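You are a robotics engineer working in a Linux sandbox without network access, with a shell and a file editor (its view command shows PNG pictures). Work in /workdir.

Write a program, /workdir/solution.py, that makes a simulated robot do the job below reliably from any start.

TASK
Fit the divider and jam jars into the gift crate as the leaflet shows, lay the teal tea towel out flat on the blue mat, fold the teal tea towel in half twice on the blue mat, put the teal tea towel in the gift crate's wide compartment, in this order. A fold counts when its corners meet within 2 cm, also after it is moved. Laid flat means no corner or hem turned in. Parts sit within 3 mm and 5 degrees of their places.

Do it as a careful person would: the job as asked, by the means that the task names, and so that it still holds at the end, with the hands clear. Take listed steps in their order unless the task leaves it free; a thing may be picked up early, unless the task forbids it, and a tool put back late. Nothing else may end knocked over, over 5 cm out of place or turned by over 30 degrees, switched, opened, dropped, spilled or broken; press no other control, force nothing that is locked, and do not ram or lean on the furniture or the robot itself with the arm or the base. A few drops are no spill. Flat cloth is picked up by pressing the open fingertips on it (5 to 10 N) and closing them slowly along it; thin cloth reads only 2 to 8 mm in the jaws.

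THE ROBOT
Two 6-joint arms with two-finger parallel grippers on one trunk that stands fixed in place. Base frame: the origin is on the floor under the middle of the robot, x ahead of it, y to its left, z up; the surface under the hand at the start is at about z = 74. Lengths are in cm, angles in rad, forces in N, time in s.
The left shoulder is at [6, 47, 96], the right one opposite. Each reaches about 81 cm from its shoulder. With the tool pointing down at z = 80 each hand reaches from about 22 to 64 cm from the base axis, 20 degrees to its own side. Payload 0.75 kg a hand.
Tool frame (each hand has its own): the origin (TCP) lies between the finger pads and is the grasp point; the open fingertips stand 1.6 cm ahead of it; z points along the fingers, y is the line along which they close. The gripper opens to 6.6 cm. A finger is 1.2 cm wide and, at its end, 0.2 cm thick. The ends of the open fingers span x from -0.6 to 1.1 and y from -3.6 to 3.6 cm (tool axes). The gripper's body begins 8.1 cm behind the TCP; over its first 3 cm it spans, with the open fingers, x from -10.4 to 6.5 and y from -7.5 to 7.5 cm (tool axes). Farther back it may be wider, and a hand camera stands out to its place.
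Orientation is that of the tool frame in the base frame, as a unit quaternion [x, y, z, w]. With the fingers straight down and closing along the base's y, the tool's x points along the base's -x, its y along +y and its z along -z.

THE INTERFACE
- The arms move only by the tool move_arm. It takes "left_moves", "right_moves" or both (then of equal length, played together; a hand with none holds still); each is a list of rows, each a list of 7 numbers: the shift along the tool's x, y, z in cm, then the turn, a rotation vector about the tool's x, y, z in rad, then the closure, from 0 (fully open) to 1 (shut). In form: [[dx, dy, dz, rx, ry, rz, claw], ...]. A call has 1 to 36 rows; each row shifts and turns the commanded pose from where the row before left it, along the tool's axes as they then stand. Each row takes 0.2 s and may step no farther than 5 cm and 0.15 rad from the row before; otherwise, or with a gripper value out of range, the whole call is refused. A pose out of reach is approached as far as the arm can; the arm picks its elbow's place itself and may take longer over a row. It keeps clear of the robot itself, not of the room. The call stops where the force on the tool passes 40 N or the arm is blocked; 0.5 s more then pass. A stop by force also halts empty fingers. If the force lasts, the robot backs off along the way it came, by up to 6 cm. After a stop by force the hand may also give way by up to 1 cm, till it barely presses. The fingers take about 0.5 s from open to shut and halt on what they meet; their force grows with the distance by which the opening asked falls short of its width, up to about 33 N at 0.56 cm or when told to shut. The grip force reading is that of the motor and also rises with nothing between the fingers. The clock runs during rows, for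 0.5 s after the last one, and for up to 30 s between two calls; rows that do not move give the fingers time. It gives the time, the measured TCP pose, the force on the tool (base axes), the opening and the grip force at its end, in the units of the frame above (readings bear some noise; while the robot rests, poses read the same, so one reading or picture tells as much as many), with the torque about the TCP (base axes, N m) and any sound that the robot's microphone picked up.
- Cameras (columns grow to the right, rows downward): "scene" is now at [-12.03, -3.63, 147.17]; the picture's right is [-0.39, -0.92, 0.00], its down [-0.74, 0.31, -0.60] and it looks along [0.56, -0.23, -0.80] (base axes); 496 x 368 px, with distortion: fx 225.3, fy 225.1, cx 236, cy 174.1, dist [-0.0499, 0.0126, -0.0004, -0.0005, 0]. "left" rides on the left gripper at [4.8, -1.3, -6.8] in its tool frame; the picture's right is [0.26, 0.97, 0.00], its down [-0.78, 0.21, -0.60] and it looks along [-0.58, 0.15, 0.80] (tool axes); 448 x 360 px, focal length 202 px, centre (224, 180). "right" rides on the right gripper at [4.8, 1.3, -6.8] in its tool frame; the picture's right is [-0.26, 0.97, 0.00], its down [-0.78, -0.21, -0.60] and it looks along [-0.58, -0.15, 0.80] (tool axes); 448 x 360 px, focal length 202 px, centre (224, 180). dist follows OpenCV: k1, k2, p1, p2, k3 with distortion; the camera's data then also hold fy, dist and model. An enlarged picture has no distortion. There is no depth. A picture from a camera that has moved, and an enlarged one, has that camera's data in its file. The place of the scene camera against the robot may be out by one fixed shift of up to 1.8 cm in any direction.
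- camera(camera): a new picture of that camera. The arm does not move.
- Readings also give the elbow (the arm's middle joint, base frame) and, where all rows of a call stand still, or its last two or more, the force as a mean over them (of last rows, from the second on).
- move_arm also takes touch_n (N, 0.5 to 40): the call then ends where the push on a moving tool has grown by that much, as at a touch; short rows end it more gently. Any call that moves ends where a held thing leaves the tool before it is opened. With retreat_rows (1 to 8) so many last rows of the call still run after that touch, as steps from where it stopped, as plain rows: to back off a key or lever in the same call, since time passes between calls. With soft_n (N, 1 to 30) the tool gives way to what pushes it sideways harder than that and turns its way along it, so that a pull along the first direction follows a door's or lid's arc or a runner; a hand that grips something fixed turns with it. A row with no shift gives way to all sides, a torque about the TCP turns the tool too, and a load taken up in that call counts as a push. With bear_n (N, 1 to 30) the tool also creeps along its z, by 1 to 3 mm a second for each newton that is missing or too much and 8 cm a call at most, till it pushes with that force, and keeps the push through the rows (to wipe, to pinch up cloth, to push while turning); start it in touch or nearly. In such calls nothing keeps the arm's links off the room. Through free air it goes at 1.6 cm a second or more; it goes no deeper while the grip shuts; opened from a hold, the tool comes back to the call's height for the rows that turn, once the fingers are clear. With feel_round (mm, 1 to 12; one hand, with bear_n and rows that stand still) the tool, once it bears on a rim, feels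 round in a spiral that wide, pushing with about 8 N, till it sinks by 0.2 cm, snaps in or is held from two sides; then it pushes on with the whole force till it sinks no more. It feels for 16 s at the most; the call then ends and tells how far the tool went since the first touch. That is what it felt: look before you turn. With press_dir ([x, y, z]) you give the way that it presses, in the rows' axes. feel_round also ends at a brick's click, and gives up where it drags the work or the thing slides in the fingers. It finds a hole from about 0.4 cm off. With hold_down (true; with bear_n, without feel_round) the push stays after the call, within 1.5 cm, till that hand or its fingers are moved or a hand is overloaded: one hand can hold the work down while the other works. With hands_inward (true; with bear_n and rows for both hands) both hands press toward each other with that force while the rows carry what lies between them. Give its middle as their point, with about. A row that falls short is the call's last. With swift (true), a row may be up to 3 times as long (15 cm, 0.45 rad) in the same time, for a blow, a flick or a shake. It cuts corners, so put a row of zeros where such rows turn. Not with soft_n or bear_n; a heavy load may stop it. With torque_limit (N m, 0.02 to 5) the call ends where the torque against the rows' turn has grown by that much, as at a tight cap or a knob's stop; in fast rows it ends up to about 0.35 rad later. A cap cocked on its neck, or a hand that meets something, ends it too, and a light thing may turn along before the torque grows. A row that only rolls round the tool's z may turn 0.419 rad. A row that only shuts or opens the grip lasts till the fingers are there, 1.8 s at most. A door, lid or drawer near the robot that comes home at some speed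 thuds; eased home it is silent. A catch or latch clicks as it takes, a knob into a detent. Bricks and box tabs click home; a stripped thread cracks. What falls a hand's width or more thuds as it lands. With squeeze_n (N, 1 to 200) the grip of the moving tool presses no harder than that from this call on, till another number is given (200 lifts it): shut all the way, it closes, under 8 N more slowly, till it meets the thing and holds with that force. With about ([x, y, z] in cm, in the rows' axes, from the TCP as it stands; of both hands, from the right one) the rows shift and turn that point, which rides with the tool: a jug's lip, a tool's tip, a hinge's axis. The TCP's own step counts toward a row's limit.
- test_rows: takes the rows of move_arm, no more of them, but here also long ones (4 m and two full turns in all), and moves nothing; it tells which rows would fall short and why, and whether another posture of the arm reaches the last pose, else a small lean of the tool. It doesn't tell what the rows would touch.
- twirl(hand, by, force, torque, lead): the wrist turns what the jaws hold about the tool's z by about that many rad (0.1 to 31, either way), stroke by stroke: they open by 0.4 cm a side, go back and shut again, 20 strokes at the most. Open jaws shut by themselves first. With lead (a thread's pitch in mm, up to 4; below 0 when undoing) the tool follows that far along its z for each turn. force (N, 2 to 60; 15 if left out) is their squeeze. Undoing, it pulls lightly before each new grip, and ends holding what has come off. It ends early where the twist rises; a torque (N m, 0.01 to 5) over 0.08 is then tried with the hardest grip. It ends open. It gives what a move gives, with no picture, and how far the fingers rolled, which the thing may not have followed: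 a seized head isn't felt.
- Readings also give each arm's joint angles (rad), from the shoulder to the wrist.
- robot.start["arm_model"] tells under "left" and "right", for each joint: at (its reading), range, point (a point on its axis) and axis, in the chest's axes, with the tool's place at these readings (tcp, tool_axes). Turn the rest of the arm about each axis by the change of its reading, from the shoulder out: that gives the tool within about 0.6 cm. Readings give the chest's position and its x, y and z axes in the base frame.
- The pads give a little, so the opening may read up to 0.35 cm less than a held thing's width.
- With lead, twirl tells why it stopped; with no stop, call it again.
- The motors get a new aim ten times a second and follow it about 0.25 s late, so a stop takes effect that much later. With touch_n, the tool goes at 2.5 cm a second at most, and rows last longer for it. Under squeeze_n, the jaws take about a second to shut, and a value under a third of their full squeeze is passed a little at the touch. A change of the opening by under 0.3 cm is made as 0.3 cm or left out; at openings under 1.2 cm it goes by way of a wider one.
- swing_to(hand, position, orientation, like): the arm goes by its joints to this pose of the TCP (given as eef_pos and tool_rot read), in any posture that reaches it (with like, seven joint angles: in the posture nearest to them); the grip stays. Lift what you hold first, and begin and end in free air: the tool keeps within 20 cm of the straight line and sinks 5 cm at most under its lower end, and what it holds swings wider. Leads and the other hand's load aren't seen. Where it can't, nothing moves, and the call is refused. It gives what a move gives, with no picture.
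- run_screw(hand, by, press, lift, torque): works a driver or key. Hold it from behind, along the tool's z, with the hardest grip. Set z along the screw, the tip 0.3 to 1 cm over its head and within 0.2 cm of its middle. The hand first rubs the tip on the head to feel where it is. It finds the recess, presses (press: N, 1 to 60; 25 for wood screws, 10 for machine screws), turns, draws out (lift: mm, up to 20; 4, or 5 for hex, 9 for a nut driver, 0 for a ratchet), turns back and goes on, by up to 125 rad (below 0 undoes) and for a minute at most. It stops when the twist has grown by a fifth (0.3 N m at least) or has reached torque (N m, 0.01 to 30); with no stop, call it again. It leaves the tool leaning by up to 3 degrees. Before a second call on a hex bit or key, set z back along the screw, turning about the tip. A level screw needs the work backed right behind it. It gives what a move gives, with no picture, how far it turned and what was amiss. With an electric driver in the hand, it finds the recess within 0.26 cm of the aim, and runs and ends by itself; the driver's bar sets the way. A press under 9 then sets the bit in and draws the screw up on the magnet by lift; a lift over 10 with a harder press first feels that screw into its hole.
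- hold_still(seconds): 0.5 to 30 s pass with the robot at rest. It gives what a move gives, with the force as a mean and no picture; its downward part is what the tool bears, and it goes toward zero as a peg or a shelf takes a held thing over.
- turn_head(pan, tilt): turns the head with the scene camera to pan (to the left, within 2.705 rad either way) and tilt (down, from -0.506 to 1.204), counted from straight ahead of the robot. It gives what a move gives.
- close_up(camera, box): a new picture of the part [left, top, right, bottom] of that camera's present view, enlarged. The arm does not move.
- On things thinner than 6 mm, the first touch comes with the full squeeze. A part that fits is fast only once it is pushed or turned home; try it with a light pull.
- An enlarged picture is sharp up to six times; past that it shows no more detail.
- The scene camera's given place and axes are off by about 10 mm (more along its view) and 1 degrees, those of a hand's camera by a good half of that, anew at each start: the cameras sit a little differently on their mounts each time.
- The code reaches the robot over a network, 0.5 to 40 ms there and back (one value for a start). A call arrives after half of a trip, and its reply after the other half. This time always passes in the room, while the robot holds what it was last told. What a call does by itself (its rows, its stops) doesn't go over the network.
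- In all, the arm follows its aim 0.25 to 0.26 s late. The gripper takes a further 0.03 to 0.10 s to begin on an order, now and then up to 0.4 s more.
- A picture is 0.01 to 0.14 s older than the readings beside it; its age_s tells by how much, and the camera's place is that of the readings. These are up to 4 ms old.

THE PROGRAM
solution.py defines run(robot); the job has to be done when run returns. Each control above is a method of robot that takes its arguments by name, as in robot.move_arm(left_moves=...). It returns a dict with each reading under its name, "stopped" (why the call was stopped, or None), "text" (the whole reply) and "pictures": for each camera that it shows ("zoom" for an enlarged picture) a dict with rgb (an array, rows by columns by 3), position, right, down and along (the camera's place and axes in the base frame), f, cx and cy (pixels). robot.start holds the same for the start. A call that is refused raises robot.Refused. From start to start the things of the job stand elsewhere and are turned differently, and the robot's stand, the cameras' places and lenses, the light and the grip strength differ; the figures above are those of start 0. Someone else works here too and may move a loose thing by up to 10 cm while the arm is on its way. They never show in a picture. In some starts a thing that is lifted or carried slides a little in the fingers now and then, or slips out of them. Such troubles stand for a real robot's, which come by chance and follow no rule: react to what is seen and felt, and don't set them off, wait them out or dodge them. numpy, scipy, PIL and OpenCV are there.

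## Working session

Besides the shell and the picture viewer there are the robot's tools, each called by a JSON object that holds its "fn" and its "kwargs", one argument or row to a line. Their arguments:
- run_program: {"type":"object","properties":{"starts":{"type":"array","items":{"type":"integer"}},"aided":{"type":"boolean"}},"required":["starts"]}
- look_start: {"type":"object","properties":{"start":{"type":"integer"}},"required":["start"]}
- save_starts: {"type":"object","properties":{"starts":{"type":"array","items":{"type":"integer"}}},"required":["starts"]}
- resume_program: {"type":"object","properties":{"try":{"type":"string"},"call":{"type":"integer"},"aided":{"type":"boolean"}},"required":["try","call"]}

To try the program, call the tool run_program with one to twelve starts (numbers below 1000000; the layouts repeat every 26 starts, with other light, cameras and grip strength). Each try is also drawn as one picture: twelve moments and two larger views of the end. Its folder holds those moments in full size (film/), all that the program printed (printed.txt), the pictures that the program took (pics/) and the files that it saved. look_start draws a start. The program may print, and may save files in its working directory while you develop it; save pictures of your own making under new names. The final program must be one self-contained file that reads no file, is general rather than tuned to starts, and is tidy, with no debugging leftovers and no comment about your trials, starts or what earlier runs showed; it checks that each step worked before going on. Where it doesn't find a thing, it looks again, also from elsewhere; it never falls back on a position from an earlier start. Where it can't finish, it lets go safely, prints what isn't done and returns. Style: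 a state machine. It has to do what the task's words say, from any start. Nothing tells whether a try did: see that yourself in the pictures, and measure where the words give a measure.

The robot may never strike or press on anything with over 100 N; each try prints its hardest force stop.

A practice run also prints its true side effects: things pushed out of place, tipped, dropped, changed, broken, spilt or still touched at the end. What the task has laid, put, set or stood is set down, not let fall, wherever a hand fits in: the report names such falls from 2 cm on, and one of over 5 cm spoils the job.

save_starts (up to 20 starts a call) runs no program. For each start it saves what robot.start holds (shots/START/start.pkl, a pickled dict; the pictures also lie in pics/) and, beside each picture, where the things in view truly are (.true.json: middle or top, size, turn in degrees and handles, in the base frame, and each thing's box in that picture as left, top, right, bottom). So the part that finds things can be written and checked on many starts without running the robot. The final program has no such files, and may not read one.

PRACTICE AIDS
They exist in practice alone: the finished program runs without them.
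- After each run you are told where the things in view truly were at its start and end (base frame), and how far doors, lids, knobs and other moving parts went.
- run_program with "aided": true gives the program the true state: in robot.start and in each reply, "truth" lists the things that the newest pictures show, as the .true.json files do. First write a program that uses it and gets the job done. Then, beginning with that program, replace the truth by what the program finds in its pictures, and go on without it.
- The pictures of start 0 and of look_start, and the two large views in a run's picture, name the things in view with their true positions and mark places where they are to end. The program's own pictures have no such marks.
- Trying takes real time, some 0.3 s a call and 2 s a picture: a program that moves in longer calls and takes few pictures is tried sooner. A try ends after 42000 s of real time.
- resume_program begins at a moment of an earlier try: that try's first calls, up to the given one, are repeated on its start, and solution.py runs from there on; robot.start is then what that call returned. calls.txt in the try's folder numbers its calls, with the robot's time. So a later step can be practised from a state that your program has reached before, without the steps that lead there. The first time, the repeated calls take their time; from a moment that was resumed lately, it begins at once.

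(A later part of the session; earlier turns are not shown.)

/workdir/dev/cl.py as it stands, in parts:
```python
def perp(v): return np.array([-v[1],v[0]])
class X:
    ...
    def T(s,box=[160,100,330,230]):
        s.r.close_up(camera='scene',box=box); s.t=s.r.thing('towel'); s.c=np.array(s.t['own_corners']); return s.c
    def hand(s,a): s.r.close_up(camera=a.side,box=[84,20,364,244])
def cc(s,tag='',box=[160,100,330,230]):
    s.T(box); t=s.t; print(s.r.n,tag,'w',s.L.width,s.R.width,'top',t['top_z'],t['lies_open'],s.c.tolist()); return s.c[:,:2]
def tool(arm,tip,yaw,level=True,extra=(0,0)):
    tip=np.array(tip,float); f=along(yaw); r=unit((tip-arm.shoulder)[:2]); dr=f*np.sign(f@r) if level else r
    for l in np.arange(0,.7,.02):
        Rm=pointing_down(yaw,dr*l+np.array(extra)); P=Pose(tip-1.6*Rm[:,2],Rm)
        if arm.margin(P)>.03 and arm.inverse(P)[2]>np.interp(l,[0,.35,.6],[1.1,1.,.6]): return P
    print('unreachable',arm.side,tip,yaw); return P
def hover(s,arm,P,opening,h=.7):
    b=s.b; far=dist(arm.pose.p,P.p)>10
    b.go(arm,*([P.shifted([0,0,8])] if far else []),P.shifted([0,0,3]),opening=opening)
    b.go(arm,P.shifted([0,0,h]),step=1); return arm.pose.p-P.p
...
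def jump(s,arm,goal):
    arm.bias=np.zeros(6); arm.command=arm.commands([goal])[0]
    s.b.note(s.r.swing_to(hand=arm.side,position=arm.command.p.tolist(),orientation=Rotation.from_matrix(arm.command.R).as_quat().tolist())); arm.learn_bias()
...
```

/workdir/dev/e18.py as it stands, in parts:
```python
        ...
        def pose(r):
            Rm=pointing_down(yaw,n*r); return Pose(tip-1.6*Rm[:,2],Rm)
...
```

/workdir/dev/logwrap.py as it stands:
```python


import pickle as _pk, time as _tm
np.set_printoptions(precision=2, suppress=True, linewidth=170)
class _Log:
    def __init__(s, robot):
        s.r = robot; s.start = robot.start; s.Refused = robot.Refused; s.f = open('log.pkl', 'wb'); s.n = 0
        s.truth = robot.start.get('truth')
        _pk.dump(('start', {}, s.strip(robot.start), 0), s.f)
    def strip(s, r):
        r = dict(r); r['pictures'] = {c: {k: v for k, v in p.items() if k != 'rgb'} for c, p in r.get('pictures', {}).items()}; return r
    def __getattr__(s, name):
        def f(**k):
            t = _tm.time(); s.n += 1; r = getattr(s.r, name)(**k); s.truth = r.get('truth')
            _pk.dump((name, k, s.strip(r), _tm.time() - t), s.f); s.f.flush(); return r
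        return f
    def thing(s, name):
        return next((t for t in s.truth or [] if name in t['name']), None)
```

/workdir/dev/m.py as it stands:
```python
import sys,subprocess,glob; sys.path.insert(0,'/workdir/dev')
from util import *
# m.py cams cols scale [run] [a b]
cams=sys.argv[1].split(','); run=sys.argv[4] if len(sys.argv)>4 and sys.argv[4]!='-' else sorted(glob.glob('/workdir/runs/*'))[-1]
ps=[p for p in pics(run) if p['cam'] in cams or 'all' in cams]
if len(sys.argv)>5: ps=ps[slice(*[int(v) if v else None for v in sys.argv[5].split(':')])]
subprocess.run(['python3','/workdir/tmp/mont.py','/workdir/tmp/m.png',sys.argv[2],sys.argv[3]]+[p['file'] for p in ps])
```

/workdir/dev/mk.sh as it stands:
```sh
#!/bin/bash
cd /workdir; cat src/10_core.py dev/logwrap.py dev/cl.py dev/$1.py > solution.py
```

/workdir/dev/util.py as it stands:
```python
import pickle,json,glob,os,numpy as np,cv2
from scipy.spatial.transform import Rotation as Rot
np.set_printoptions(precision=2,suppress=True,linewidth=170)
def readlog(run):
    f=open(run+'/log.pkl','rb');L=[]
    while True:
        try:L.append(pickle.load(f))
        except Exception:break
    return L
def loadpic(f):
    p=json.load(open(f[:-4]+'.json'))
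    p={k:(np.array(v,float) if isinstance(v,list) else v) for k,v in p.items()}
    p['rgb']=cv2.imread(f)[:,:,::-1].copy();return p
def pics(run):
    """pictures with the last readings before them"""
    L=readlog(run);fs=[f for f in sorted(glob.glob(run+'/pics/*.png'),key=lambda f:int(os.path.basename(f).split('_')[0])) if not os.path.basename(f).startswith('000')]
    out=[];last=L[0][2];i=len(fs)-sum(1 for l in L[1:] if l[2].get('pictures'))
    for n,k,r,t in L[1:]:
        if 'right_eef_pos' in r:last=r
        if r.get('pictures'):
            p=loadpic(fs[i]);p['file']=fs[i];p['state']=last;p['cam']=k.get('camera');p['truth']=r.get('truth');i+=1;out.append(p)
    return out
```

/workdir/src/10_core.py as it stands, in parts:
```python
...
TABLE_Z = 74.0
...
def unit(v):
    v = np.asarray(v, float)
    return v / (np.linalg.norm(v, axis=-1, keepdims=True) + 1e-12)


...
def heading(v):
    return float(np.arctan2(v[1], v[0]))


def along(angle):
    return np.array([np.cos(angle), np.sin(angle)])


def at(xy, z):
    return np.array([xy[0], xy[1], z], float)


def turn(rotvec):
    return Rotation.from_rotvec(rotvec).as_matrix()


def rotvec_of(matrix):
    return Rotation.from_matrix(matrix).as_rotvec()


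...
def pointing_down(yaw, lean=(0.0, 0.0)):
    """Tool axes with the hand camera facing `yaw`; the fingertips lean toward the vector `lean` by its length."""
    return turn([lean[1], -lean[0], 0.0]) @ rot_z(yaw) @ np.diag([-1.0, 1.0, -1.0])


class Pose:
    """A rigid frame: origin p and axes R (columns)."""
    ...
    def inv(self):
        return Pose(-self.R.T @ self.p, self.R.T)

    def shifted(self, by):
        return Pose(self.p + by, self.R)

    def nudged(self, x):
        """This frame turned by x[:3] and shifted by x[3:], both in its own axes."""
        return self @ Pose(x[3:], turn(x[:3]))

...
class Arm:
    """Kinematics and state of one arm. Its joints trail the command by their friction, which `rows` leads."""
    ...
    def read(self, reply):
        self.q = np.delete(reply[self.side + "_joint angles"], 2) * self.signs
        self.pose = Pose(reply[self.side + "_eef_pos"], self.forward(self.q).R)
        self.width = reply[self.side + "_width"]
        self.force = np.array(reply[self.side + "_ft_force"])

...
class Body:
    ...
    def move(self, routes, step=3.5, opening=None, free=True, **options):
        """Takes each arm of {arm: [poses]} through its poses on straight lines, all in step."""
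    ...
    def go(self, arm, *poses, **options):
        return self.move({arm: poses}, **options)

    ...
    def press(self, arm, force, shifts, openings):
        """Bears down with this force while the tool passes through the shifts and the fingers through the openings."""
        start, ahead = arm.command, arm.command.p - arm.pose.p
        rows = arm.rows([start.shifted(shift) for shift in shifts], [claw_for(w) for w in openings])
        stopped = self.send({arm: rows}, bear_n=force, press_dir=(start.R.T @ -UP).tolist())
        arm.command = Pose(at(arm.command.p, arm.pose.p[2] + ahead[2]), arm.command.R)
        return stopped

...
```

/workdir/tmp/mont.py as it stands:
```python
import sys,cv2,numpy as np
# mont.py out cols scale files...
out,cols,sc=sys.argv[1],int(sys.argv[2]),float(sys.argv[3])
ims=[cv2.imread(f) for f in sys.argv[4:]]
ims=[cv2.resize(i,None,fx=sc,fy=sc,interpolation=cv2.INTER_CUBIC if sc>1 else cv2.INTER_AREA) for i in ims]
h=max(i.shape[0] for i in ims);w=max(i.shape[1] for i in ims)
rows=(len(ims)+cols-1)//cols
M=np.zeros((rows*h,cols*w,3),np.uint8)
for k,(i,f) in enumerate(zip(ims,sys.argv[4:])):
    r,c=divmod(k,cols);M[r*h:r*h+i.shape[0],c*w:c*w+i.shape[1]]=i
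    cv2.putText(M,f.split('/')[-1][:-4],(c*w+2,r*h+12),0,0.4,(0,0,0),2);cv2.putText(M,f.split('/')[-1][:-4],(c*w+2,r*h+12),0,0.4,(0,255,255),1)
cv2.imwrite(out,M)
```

View /workdir/tmp/m.png

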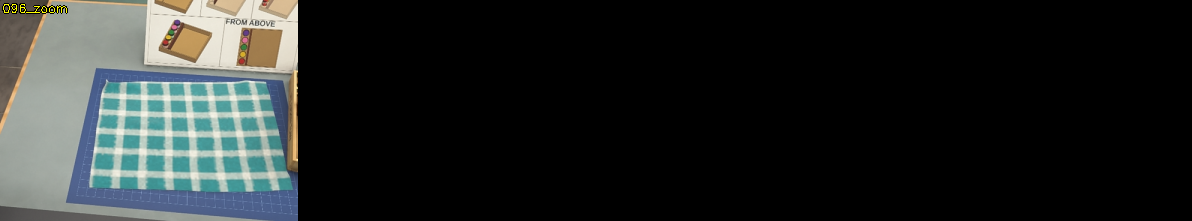

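```bash
cd /workdir; head -4 runs/032_start0/printed.txt; cat > dev/e25.py <<'EOF'
def run(robot):
    x=X(robot); b=x.b; L,R=b.arms
    c=cc(x); e=unit(c[0]-c[1]); m=-perp(e); t=heading(e); d=unit(m-e); yaw=t-np.pi/4; w=4; arm=L
    G=c[0]+d*(1.4+w); Q=tool(arm,at(G,74.2),yaw); yo=Q.R[:,1]*np.sign(Q.R[:,1]@at(d,0))
    P=Q.shifted(at(-d*w,0)+yo*w/2); hover(x,arm,P,w); x.hand(L); print(L.q,np.degrees(rotvec_of(P.R.T@L.pose.R)))
    b.press(arm,5,[np.zeros(3)]*7,[w]*7); x.hand(L); print(L.q,L.pose.p-P.p,np.degrees(rotvec_of(P.R.T@L.pose.R)),L.force)
    for j in range(4):
        k=np.array([0,0,1,2,3,3])/12
        b.press(arm,5,[at(Q.p-P.p,0)*t for t in k],w*(1-k-j/4)); x.hand(L); print(L.pose.p-P.p,np.degrees(rotvec_of(P.R.T@L.pose.R)),L.force,L.width,x.r.thing('towel')['own_corners'][0])
    jump(x,arm,Q.shifted([0,0,2])); x.hand(L); print(L.width)
EOF
dev/mk.sh e25
```

```text
 pinch left 0.0 [ 0.15 -0.24  0.74] [1.4  0.03 0.3 ] [-0.22  0.26  0.34]  (5, 1.4, 0, 5) 0 held [0.48 2.26 1.8 ] after [-1.1  0.7  0.3]
 pinch left 0.25 [ 0.12 -0.01  0.69] [-0.04 -0.01  0.02] [-0.01  0.05  1.7 ]  (5, 1.4, 0, 5) 1 held [-0.93  0.81  0.1 ] after [-0.3 -0.2  0. ]
 pinch right 0.22 [-0.07  0.12  0.65] [ 0.88 -0.42  0.18] [-0.3  -0.29  0.68]  (5, 1.4, 0, 5) 3 held [ 1.12 -2.21  0.1 ] after [-1.6  0.3  0. ]
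 pinch left 0.0 [0.04 0.   0.78] [1.43 0.32 0.28] [-0.12  0.24  0.34]  (4, 1.4, 0, 5) 0 held [1.74 3.69 0.7 ] after [-0.6 -0.1 -0.1]
```

{"fn": "resume_program", "kwargs": {
  "try": "runs/011_start0",
  "call": 75,
  "aided": true
}}

```text
start 0: the program ran to its end; ended at 121 s after 18 calls; force stops 0; side effects: none; picture: runs/034_start0/film.png
truly, at the start (base frame, cm): crate divider middle [51.5, -46.5, 77.0], turned 170.0 degrees; strawberry jam jar middle [39.1, -49.0, 78.0], turned 170.0 degrees; quince jam jar middle [44.8, -54.3, 78.0], turned 170.0 degrees; gooseberry jam jar middle [40.6, -40.1, 78.0], turned 170.0 degrees; rhubarb jam jar middle [47.7, -37.0, 78.0], turned 170.0 degrees; blackberry jam jar middle [46.2, -45.6, 78.0], turned 170.0 degrees; teal tea towel middle [45.3, 19.8, 75.5], its own corners [[56.1, 5.2, 74.1], [66.2, 19.0, 74.1], [25.9, 18.1, 74.1], [34.6, 8.8, 74.1]], 37% lying open; blue mat top [45.0, -7.0, 74.0], turned -90.0 degrees; gift crate's wide compartment top [45.5, -45.5, 74.6], turned 170.0 degrees; gift crate middle [49.0, -46.1, 76.1], turned 170.0 degrees
truly, at the end (base frame, cm): crate divider middle [51.5, -46.5, 77.0], turned 170.0 degrees; strawberry jam jar middle [39.1, -49.0, 78.0], turned 170.0 degrees; quince jam jar middle [44.8, -54.3, 78.0], turned 170.0 degrees; gooseberry jam jar middle [40.6, -40.1, 78.0], turned 170.0 degrees; rhubarb jam jar middle [47.7, -37.0, 78.0], turned 170.0 degrees; blackberry jam jar middle [46.2, -45.6, 78.0], turned 170.0 degrees; teal tea towel middle [46.6, -6.9, 74.1], its own corners [[62.1, 16.1, 74.4], [29.0, 15.0, 74.1], [31.8, -30.1, 74.1], [64.8, -28.2, 74.1]], 99% lying open; blue mat top [45.0, -7.0, 74.0], turned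 -90.0 degrees; gift crate's wide compartment top [45.5, -45.5, 74.6], turned 170.0 degrees; gift crate middle [49.0, -46.1, 76.1], turned 170.0 degrees; jam gift leaflet middle [78.0, -15.4, 87.3], turned -90.0 degrees
3  w 4.03 3.96 top 75.4 0.98 [[61.3, 15.4, 74.6], [28.1, 14.5, 74.1], [31.8, -30.2, 74.1], [64.8, -28.2, 74.1]]
[-0.55  1.01  0.96 -0.09  0.85  0.26] [0.13 0.46 0.02]
[-0.55  1.02  0.95 -0.1   0.83  0.26] [ 0.46 -0.39  0.36] [ 0.01 -0.64 -0.13] [-12.9   9.3   8.9]
[ 0.49 -0.77  0.36] [-0.31 -1.53  0.02] [11.7 -4.2  9.5] 2.84 [62.1, 15.6, 74.5]
[ 0.15 -1.22  0.33] [-0.26 -1.61  0.05] [ 5.  -1.9  7.4] 1.73 [62.2, 15.6, 74.5]
[-0.04 -1.55  0.3 ] [-0.27 -1.87  0.21] [14.6 -5.9 10.8] 0.86 [62.4, 15.6, 74.4]
[-0.21 -1.78  0.29] [-0.57 -1.89  0.28] [16.6 -7.6 10. ] 0.0 [62.6, 15.7, 74.4]
0.0
```

```bash
cd /workdir; python3 dev/m.py left 4 0.7
```

```text
(no output)
```

View /workdir/tmp/m.png

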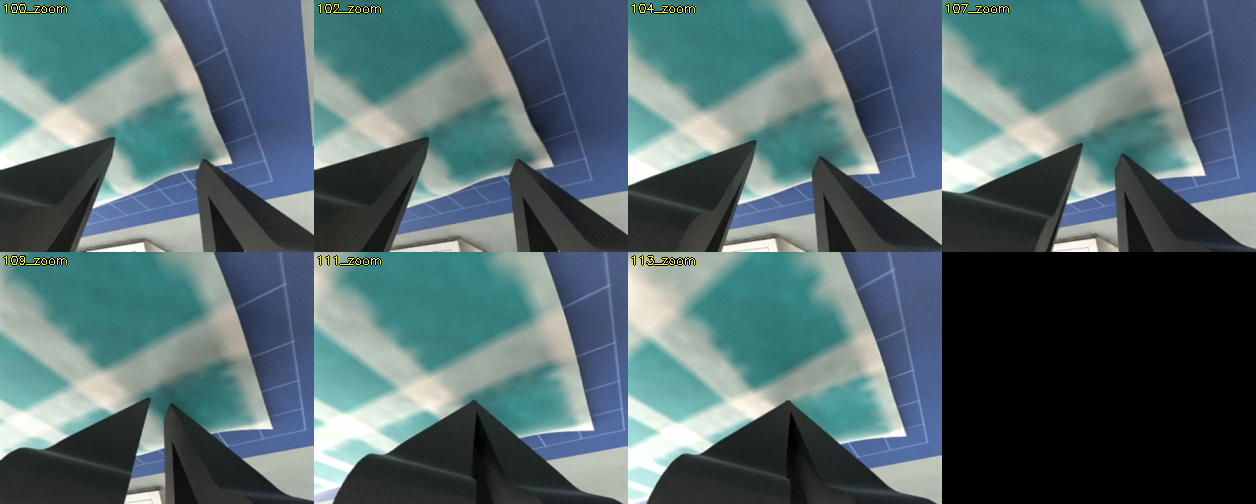

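```bash
cd /workdir; ls shots/3 shots/3/pics; python3 tmp/mont.py tmp/m.png 3 1 shots/{0,3,7,12,18,21}/pics/*left.png; cat shots/3/pics/*left.true.json | head -c 1200
```

```text
shots/3:
pics
start.pkl

shots/3/pics:
000_left.json
000_left.png
000_left.true.json
000_right.json
000_right.png
000_right.true.json
000_scene.json
000_scene.png
000_scene.true.json
{"time_s": 0.0, "things": [{"name": "crate divider", "centre": [41.2, -50.1, 77.0], "size": [1.2, 26.8, 4.8], "yaw": 91.0, "tilt": 0, "foot_top_z": [74.6, 79.4]}, {"name": "strawberry jam jar", "centre": [36.6, -38.4, 78.0], "size": [4.6, 4.6, 6.8], "yaw": 91.0, "tilt": 0, "foot_top_z": [74.6, 81.4]}, {"name": "quince jam jar", "centre": [32.4, -44.9, 78.0], "size": [4.6, 4.6, 6.8], "yaw": 91.0, "tilt": 0, "foot_top_z": [74.6, 81.4]}, {"name": "gooseberry jam jar", "centre": [45.6, -38.2, 78.0], "size": [4.6, 4.6, 6.8], "yaw": 91.0, "tilt": 0, "foot_top_z": [74.6, 81.4]}, {"name": "rhubarb jam jar", "centre": [50.0, -44.7, 78.0], "size": [4.6, 4.6, 6.8], "yaw": 91.0, "tilt": 0, "foot_top_z": [74.6, 81.4]}, {"name": "blackberry jam jar", "centre": [41.2, -44.8, 78.0], "size": [4.6, 4.6, 6.8], "yaw": 91.0, "tilt": 0, "foot_top_z": [74.6, 81.4]}, {"name": "teal tea towel", "centre": [44.6, 17.2, 75.5], "corners": [[24.3, 18.0, 75.0], [27.0, 10.8, 75.9], [54.7, 1.9, 74.1], [67.2, 18.0, 74.1]], "top_z": 79.4, "own_corners": [[54.7, 1.9, 74.1], [65.5, 15.2, 74.1], [25.1, 16.7, 74.1], [33.4, 6.8, 74.1]], "lies_open": 0.37, "box": [212, 90, 376, 261]}, {"name": "blue mat", "top": [45.0, -7
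```

View /workdir/tmp/m.png

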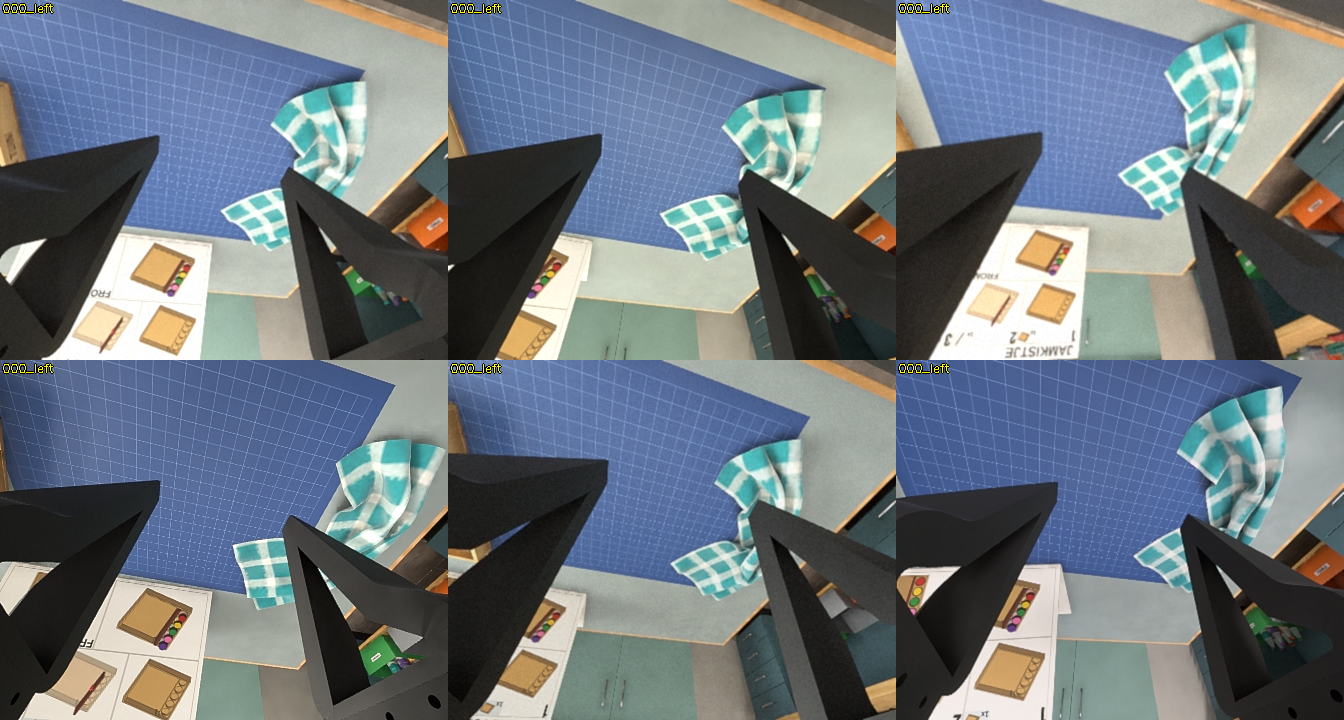

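```bash
cd /workdir; cat > src/20_vision.py <<'EOF'


# ---------------------------------------------------------------- pictures

class View:
    """A picture without distortion and the pose of the camera that took it (axes: right, down, along)."""

    def __init__(self, picture, pose=None):
        self.rgb = picture["rgb"].astype(np.float32)
        self.f, self.centre = picture["f"], np.array([picture["cx"], picture["cy"]], float)
        axes = np.array([picture["right"], picture["down"], picture["along"]], float).T
        self.given = Pose(picture["position"], Rotation.from_matrix(axes).as_matrix())
        self.pose = pose or self.given

    def project(self, points, pose=None):
        p = (pose or self.pose).inv()(points)
        return self.centre + self.f * p[..., :2] / np.maximum(p[..., 2:], 0.1)

    def rays(self, pixels):
        """Directions in the camera's own axes."""
        p = (np.asarray(pixels, float) - self.centre) / self.f
        return np.concatenate([p, np.ones_like(p[..., :1])], axis=-1)

    def onto(self, pixels, z=TABLE_Z, pose=None):
        """Where these pixels lie on the level plane at height z."""
        pose = pose or self.pose
        d = self.rays(pixels) @ pose.R.T
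        return pose.p[:2] + d[..., :2] * (z - pose.p[2]) / np.minimum(d[..., 2:], -0.02)

    def sample(self, image, pixels):
        pixels = np.asarray(pixels, np.float32)
        flat = pixels.reshape(-1, pixels.shape[-2] if pixels.ndim > 2 else 1, 2)
        values = cv2.remap(image, flat[..., 0], flat[..., 1], cv2.INTER_LINEAR)
        return values.reshape(pixels.shape[:-1] + image.shape[2:])
EOF
cat > dev/g1.py <<'EOF'
import sys; sys.path.insert(0,'/workdir/dev')
from util import *
exec(open('/workdir/src/10_core.py').read()); exec(open('/workdir/src/20_vision.py').read())
def blue(rgb):
    r,g,b=np.moveaxis(cv2.GaussianBlur(rgb,(0,0),1.5),2,0)
    return (b-g>0.16*b)&(b>60)&(g>r*.98)
def ridges(v):
    m=ndimage.binary_erosion(ndimage.binary_closing(blue(v.rgb),iterations=2),iterations=3)
    lab,n=ndimage.label(m); m=lab==1+np.argmax(np.bincount(lab.ravel())[1:])
    g=v.rgb[...,0]+v.rgb[...,1]; s=1.0
    xx,xy,yy=[ndimage.gaussian_filter(g,s,order=o) for o in((0,2),(1,1),(2,0))]
    lam=-(xx+yy)/2+np.hypot((xx-yy)/2,xy)
    a,b=[cv2.GaussianBlur(t*m,(0,0),2) for t in((yy-xx)*np.maximum(lam,0),-2*xy*np.maximum(lam,0))]
    ang=np.arctan2(b,a)/2  # normal direction
    st=np.hypot(a,b); k=m&(lam>np.percentile(lam[m],80))
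    y,x=np.nonzero(k); return np.c_[x,y].astype(float),ang[k],lam[k],m
def fit(v,mat):
    px,ang,w,m=ridges(v); t=np.c_[-np.sin(ang),np.cos(ang)]
    near=np.linalg.norm(at0(v.onto(px))-v.pose.p,axis=1)<45; px,t,w=px[near],t[near],w[near]
    n=unit(np.cross(v.rays(px),v.rays(px+t)))
    def res(x):
        d=n@(turn(x)@v.pose.R).T; return np.where(abs(d[:,0])<abs(d[:,1]),d[:,0],d[:,1])
    x=np.zeros(3)
    for sc in(.1,.03): x=least_squares(res,x,loss='cauchy',f_scale=sc).x
    P=Pose(v.pose.p,turn(x)@v.pose.R); d=n@P.R.T; fam=(abs(d[:,0])<abs(d[:,1])).astype(int) # 1: line along x -> y const
    c=v.onto(px,pose=P)[np.arange(len(px)),fam]-P.p[fam]
    S=np.arange(.9,1.1,.002); A=np.array([[np.sum(w[fam==k]*np.exp(1j*np.pi*c[fam==k]*s)) for k in(0,1)] for s in S])
    i=np.argmax(abs(A).sum(1)); s=S[i]; ph=np.angle(A[i])/np.pi   # lines at c*s = ph mod 2
    p=np.r_[P.p[:2]+((mat-ph-P.p[:2]+1)%2-1),74+(P.p[2]-74)*s]; P=Pose(p,P.R)
    def res2(x):
        Q=P.nudged(x); c=v.onto(px,pose=Q)[np.arange(len(px)),fam]-mat[fam]; return (c+1)%2-1
    r=least_squares(res2,np.zeros(6),loss='cauchy',f_scale=.1); return P.nudged(r.x),np.median(abs(r.fun)),np.degrees(x)
def at0(xy,z=74): return np.c_[xy,np.full(len(xy),z)]
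if __name__=='__main__':
  for s in range(26):
    st=pickle.load(open(f'/workdir/shots/{s}/start.pkl','rb')); v=View(st['pictures']['left']); A=Arm('left',st)
    T={t['name']:t for t in json.load(open(f'/workdir/shots/{s}/pics/000_left.true.json'))['things']}; mat=np.array(T['blue mat']['top'][:2])
    P,e,x=fit(v,mat+np.array([1.,0])*0)
    dR=np.degrees(A.pose.R.T@rotvec_of(P.R@v.given.R.T)); print(s,'rot(tool)',dR,'shift(tool)',A.pose.R.T@(P.p-v.given.p),round(e,3),T['blue mat']['yaw'],A.pose.R.T@x)
    if s==0:
        g=np.stack(np.meshgrid(np.arange(75,15,-.08),np.arange(25,-40,-.08),indexing='ij'),-1); v.pose=P
        cv2.imwrite('/workdir/tmp/m.png',v.sample(v.rgb,v.project(np.dstack([g,np.full(g.shape[:2],74.)])))[...,::-1])
EOF
python3 dev/g1.py
```

```text
0 rot(tool) [-0.87 -1.83  1.71] shift(tool) [-2.04  3.8  -0.2 ] 0.062 -90.0 [-6.53 -3.31  1.48]
1 rot(tool) [-3.25 -0.63  2.38] shift(tool) [-1.1   8.12 -0.32] 0.061 -90.0 [-16.01  -0.93   1.93]
2 rot(tool) [-2.11 -0.23 -1.4 ] shift(tool) [-0.83  1.78 -0.03] 0.06 -90.0 [-5.98 -1.71 -0.94]
3 rot(tool) [ 0.27  0.65 -1.09] shift(tool) [-1.11  1.97  0.43] 0.06 -90.0 [-3.5  -0.77 -1.32]
4 rot(tool) [ 2.25  0.19 -2.01] shift(tool) [-1.69 -0.06  1.51] 0.063 -90.0 [ 1.83 -2.06 -2.1 ]
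5 rot(tool) [1.93 1.68 4.3 ] shift(tool) [ 0.22  6.54 -0.3 ] 0.064 -90.0 [-9.32  0.9   3.79]
6 rot(tool) [-19.49   0.68   1.09] shift(tool) [ 2.19  0.58 -3.63] 0.286 -90.0 [-20.77   3.31   2.52]
7 rot(tool) [-3.52 -2.09  2.19] shift(tool) [-1.07  4.2   0.96] 0.067 -90.0 [-8.74 -3.92  1.93]
8 rot(tool) [-0.67 -0.56  3.47] shift(tool) [1.27 4.57 1.27] 0.057 -90.0 [-11.1    2.15   4.38]
9 rot(tool) [-8.42 -0.13  1.98] shift(tool) [ 0.28  0.85 -2.64] 0.227 -90.0 [-9.55  0.43  2.06]
10 rot(tool) [ 1.53  1.19 -3.76] shift(tool) [-1.56  1.71 -0.62] 0.059 -90.0 [ 0.13 -0.08 -3.52]
11 rot(tool) [ 0.41  1.95 -5.03] shift(tool) [-3.05  1.73 -1.37] 0.062 -90.0 [-0.87 -2.03 -5.11]
12 rot(tool) [1.78 1.79 1.61] shift(tool) [-1.06  6.45 -0.87] 0.059 -90.0 [-9.33  1.39  2.37]
13 rot(tool) [-15.54   3.24   2.44] shift(tool) [ 1.87  2.35 -3.69] 0.273 -90.0 [-18.67   6.6    4.61]
14 rot(tool) [ 1.18 -2.24  0.4 ] shift(tool) [ 0.42  5.2  -1.01] 0.061 -90.0 [-9.71 -2.51  0.67]
15 rot(tool) [ 0.48  1.58 -1.57] shift(tool) [ 0.62  6.12 -0.52] 0.061 -90.0 [-10.58   1.51  -1.54]
16 rot(tool) [ 0.12  2.83 -1.63] shift(tool) [-1.41  2.53 -0.82] 0.057 -90.0 [-3.05  1.82 -1.57][ WARN:0@0.752] global loadsave.cpp:1063 imwrite_ Unsupported depth image for selected encoder is fallbacked to CV_8U.
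Traceback (most recent call last):
  File "/workdir/dev/g1.py", line 38, in <module>
    P,e,x=fit(v,mat+np.array([1.,0])*0)
          ~~~^^^^^^^^^^^^^^^^^^^^^^^^^^
  File "/workdir/dev/g1.py", line 18, in fit
    px,ang,w,m=ridges(v); t=np.c_[-np.sin(ang),np.cos(ang)]
               ~~~~~~^^^
  File "/workdir/dev/g1.py", line 9, in ridges
    lab,n=ndimage.label(m); m=lab==1+np.argmax(np.bincount(lab.ravel())[1:])
                                     ~~~~~~~~~^^^^^^^^^^^^^^^^^^^^^^^^^^^^^^
ValueError: attempt to get argmax of an empty sequence
```

View /workdir/tmp/m.png

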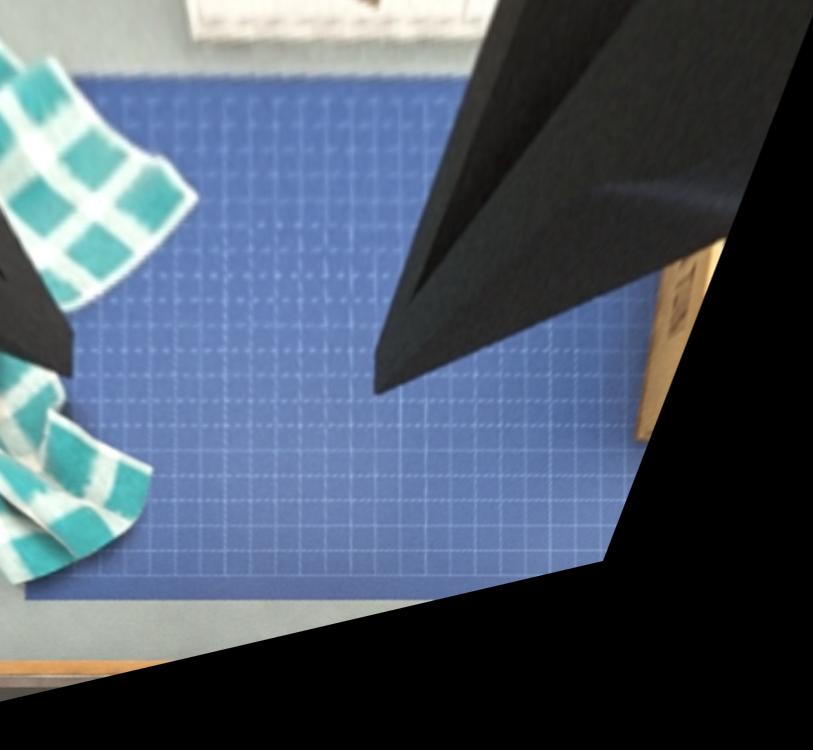

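```bash
cd /workdir; python3 - <<'EOF'
import sys; sys.path.insert(0,'dev')
from util import *
ims=[]
for s in range(26):
    a=cv2.imread(f'shots/{s}/pics/000_left.png'); b=cv2.imread(f'shots/{s}/pics/000_scene.png')[60:260,70:330]
    ims.append(np.vstack([cv2.resize(a[:270,40:420],(190,135),interpolation=cv2.INTER_AREA),cv2.resize(b,(190,146),interpolation=cv2.INTER_AREA)]))
ims+= [ims[0]*0]*2
cv2.imwrite('tmp/m.png',np.vstack([np.hstack(ims[k*7:k*7+7]) for k in range(4)]))
EOF
```

```text
(no output)
```

View /workdir/tmp/m.png

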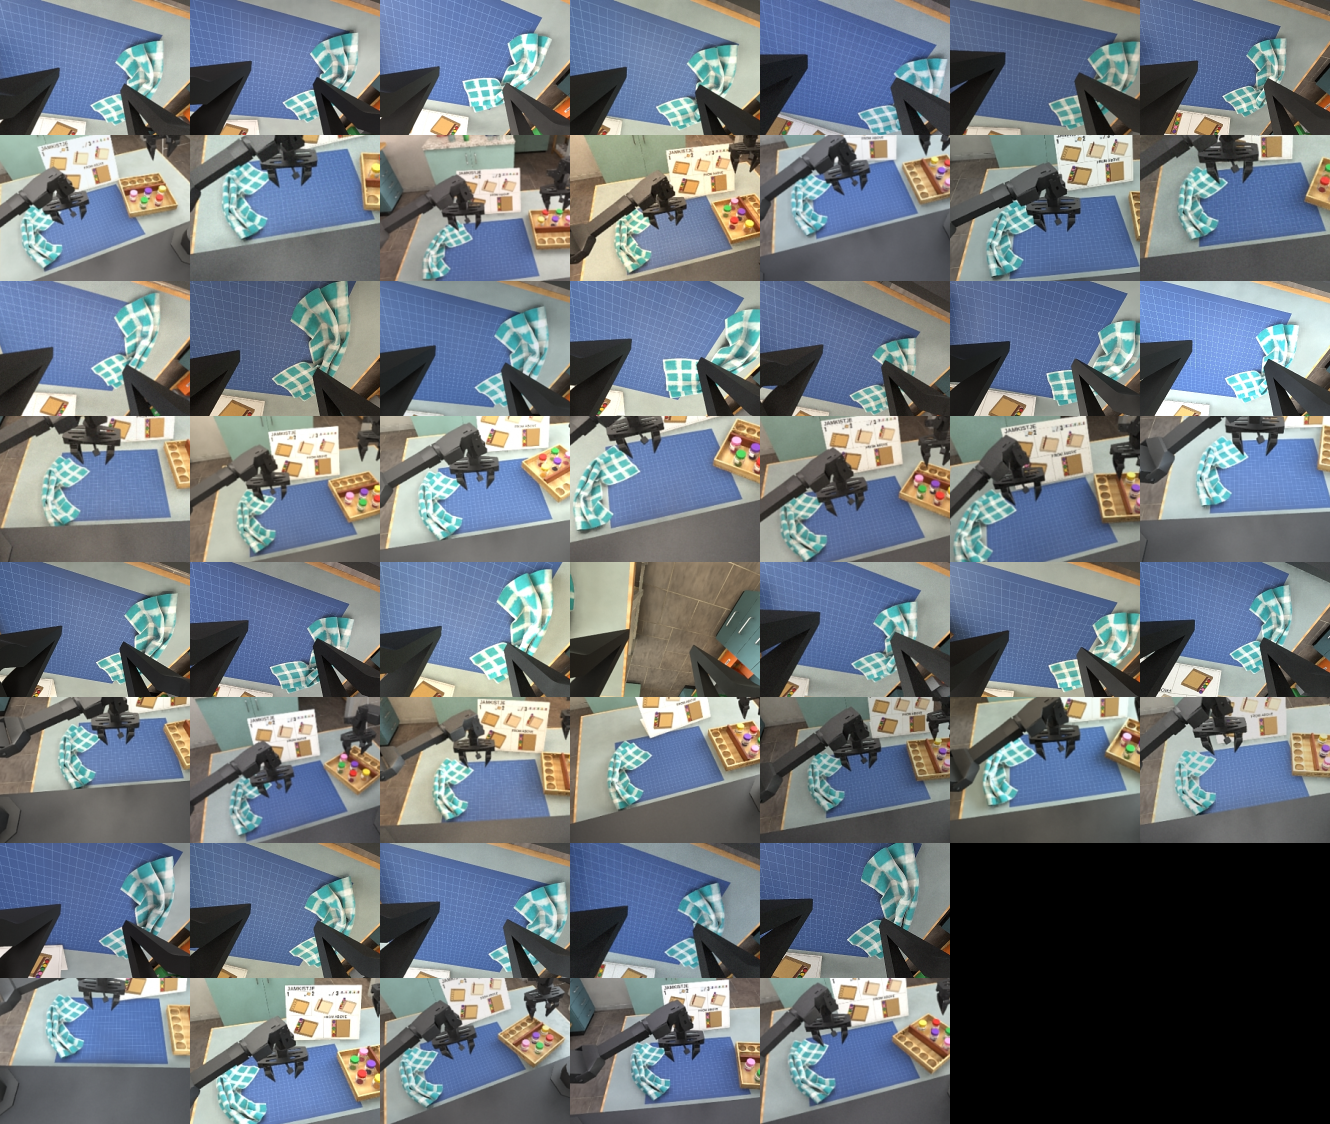

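```bash
cd /workdir; cat > dev/e26.py <<'EOF'
def run(robot):
    x=X(robot); b=x.b; L,R=b.arms; rng=np.random.default_rng(1)
    b.move({L:[Pose([32,40,102],pointing_down(0))],R:[Pose([32,-40,102],pointing_down(0))]},opening=6.6)
    x.r.turn_head(pan=.1,tilt=.9); x.r.camera(camera='scene'); x.r.close_up(camera='scene',box=[130,70,390,265])
    for a,spots in ((L,[(34,-2),(42,-6),(50,-4),(36,-10)]),(R,[(34,-18),(44,-16),(54,-14),(52,-6),(38,-4)])):
        k=0
        for xy in spots:
            hd=heading(np.array(xy)-a.shoulder[:2])
            for rel,h,ex in ((0,20,0),(-1.5,8,0),(1.5,8,.2),(rng.uniform(-2.6,2.6),6,-.2),(0,5,0)):
                yaw=hd+rel; k+=1
                P=tool(a,at(xy,74.2+h),yaw,level=False,extra=perp(along(hd))*ex)
                b.go(a,P,opening=[6.6,0][k%2]); x.r.camera(camera=a.side)
            P=tool(a,at(xy,74.2),hd); hover(x,a,P,0); b.press(a,3,[np.zeros(3)]*7,[0]*7); x.r.camera(camera=a.side); jump(x,a,P.shifted([0,0,5]))
        b.go(a,a.pose.shifted([0,0,15]),Pose([32,40*np.sign(a.shoulder[1]),102],pointing_down(0)))
EOF
dev/mk.sh e26
```

```text
(no output)
```

{"fn": "run_program", "kwargs": {
  "starts": [0,1,5]
}}

```text
start 0: the program ran to its end; ended at 224 s after 143 calls; force stops 0; side effects: none; picture: runs/035_start0/film.png
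truly, at the start (base frame, cm): crate divider middle [51.5, -46.5, 77.0], turned 170.0 degrees; strawberry jam jar middle [39.1, -49.0, 78.0], turned 170.0 degrees; quince jam jar middle [44.8, -54.3, 78.0], turned 170.0 degrees; gooseberry jam jar middle [40.6, -40.1, 78.0], turned 170.0 degrees; rhubarb jam jar middle [47.7, -37.0, 78.0], turned 170.0 degrees; blackberry jam jar middle [46.2, -45.6, 78.0], turned 170.0 degrees; teal tea towel middle [45.3, 19.8, 75.5], its own corners [[56.1, 5.2, 74.1], [66.2, 19.0, 74.1], [25.9, 18.1, 74.1], [34.6, 8.8, 74.1]], 37% lying open; blue mat top [45.0, -7.0, 74.0], turned -90.0 degrees; gift crate's wide compartment top [45.5, -45.5, 74.6], turned 170.0 degrees; gift crate middle [49.0, -46.1, 76.1], turned 170.0 degrees
truly, at the end (base frame, cm): crate divider middle [51.5, -46.5, 77.0], turned 170.0 degrees; strawberry jam jar middle [39.1, -49.0, 78.0], turned 170.0 degrees; quince jam jar middle [44.8, -54.3, 78.0], turned 170.0 degrees; gooseberry jam jar middle [40.6, -40.1, 78.0], turned 170.0 degrees; rhubarb jam jar middle [47.7, -37.0, 78.0], turned 170.0 degrees; blackberry jam jar middle [46.2, -45.6, 78.0], turned 170.0 degrees; teal tea towel middle [45.3, 19.8, 75.5], its own corners [[56.1, 5.2, 74.1], [66.2, 19.0, 74.1], [25.9, 18.1, 74.1], [34.6, 8.8, 74.1]], 37% lying open; blue mat top [45.0, -7.0, 74.0], turned -90.0 degrees; gift crate middle [49.0, -46.1, 76.1], turned 170.0 degrees

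start 1: the program ran to its end; ended at 223 s after 143 calls; force stops 0; side effects: none; picture: runs/035_start1/film.png
truly, at the start (base frame, cm): crate divider middle [37.8, -46.5, 77.0], turned -14.0 degrees; strawberry jam jar middle [50.3, -44.9, 78.0], turned -14.0 degrees; quince jam jar middle [45.0, -39.2, 78.0], turned -14.0 degrees; gooseberry jam jar middle [48.2, -53.7, 78.0], turned -14.0 degrees; rhubarb jam jar middle [40.8, -56.3, 78.0], turned -14.0 degrees; blackberry jam jar middle [42.9, -47.8, 78.0], turned -14.0 degrees; teal tea towel middle [44.0, 20.8, 75.5], its own corners [[54.7, 6.0, 74.1], [65.0, 19.7, 74.1], [24.6, 19.6, 74.1], [32.3, 9.9, 74.1]], 37% lying open; blue mat top [45.0, -7.0, 74.0], turned -90.0 degrees; gift crate's wide compartment top [43.7, -47.9, 74.6], turned -14.0 degrees; gift crate middle [40.2, -47.1, 76.1], turned -14.0 degrees
truly, at the end (base frame, cm): crate divider middle [37.8, -46.5, 77.0], turned -14.0 degrees; strawberry jam jar middle [50.3, -44.9, 78.0], turned -14.0 degrees; quince jam jar middle [45.0, -39.2, 78.0], turned -14.0 degrees; gooseberry jam jar middle [48.2, -53.7, 78.0], turned -14.0 degrees; rhubarb jam jar middle [40.8, -56.3, 78.0], turned -14.0 degrees; blackberry jam jar middle [42.9, -47.8, 78.0], turned -14.0 degrees; teal tea towel middle [44.0, 20.8, 75.5], its own corners [[54.7, 6.0, 74.1], [65.0, 19.7, 74.1], [24.6, 19.6, 74.1], [32.3, 9.9, 74.1]], 37% lying open; blue mat top [45.0, -7.0, 74.0], turned -90.0 degrees; gift crate's wide compartment top [43.7, -47.9, 74.6], turned -14.0 degrees; gift crate middle [40.2, -47.1, 76.1], turned -14.0 degrees

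start 5: the program ran to its end; ended at 225 s after 143 calls; force stops 0; side effects: none; picture: runs/035_start5/film.png
truly, at the start (base frame, cm): crate divider middle [48.3, -49.6, 77.0], turned -99.0 degrees; strawberry jam jar middle [50.9, -62.0, 78.0], turned -99.0 degrees; quince jam jar middle [56.1, -56.3, 78.0], turned -99.0 degrees; gooseberry jam jar middle [42.0, -60.6, 78.0], turned -99.0 degrees; rhubarb jam jar middle [38.8, -53.5, 78.0], turned -99.0 degrees; blackberry jam jar middle [47.5, -54.9, 78.0], turned -99.0 degrees; teal tea towel middle [44.6, 22.6, 75.5], its own corners [[52.3, 6.1, 74.1], [65.0, 17.6, 74.1], [25.3, 25.0, 74.1], [32.0, 13.9, 74.1]], 37% lying open; blue mat top [45.0, -7.0, 74.0], turned -90.0 degrees; gift crate's wide compartment top [47.3, -55.6, 74.6], turned -99.0 degrees; gift crate middle [47.9, -52.1, 76.1], turned -99.0 degrees
truly, at the end (base frame, cm): crate divider middle [48.3, -49.6, 77.0], turned -99.0 degrees; strawberry jam jar middle [50.9, -62.0, 78.0], turned -99.0 degrees; quince jam jar middle [56.1, -56.3, 78.0], turned -99.0 degrees; gooseberry jam jar middle [42.0, -60.6, 78.0], turned -99.0 degrees; rhubarb jam jar middle [38.8, -53.5, 78.0], turned -99.0 degrees; blackberry jam jar middle [47.5, -54.9, 78.0], turned -99.0 degrees; teal tea towel middle [44.6, 22.6, 75.5], its own corners [[52.3, 6.1, 74.1], [65.0, 17.6, 74.1], [25.3, 25.0, 74.1], [32.0, 13.9, 74.1]], 37% lying open; blue mat top [45.0, -7.0, 74.0], turned -90.0 degrees; gift crate's wide compartment top [47.3, -55.6, 74.6], turned -99.0 degrees; gift crate middle [47.9, -52.1, 76.1], turned -99.0 degrees
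```

```bash
cd /workdir; python3 dev/m.py all 6 0.5 runs/035_start5 0:18; python3 - <<'EOF'
import sys; sys.path.insert(0,'dev')
from util import *
p=pics('runs/035_start5')[1]; print({k:(v.shape if k=='rgb' else v) for k,v in p.items() if k not in('state','truth')})
EOF
```

```text
{'position': array([-11.13,   0.94, 147.41]), 'right': array([ 0.1, -1. ,  0. ]), 'down': array([-0.78, -0.08, -0.62]), 'along': array([ 0.62,  0.06, -0.78]), 'f': 512.6, 'cx': 201.6, 'cy': 196.8, 'age_s': 0.111, 'rgb': (369, 496, 3), 'file': 'runs/035_start5/pics/007_zoom.png', 'cam': 'scene'}
```

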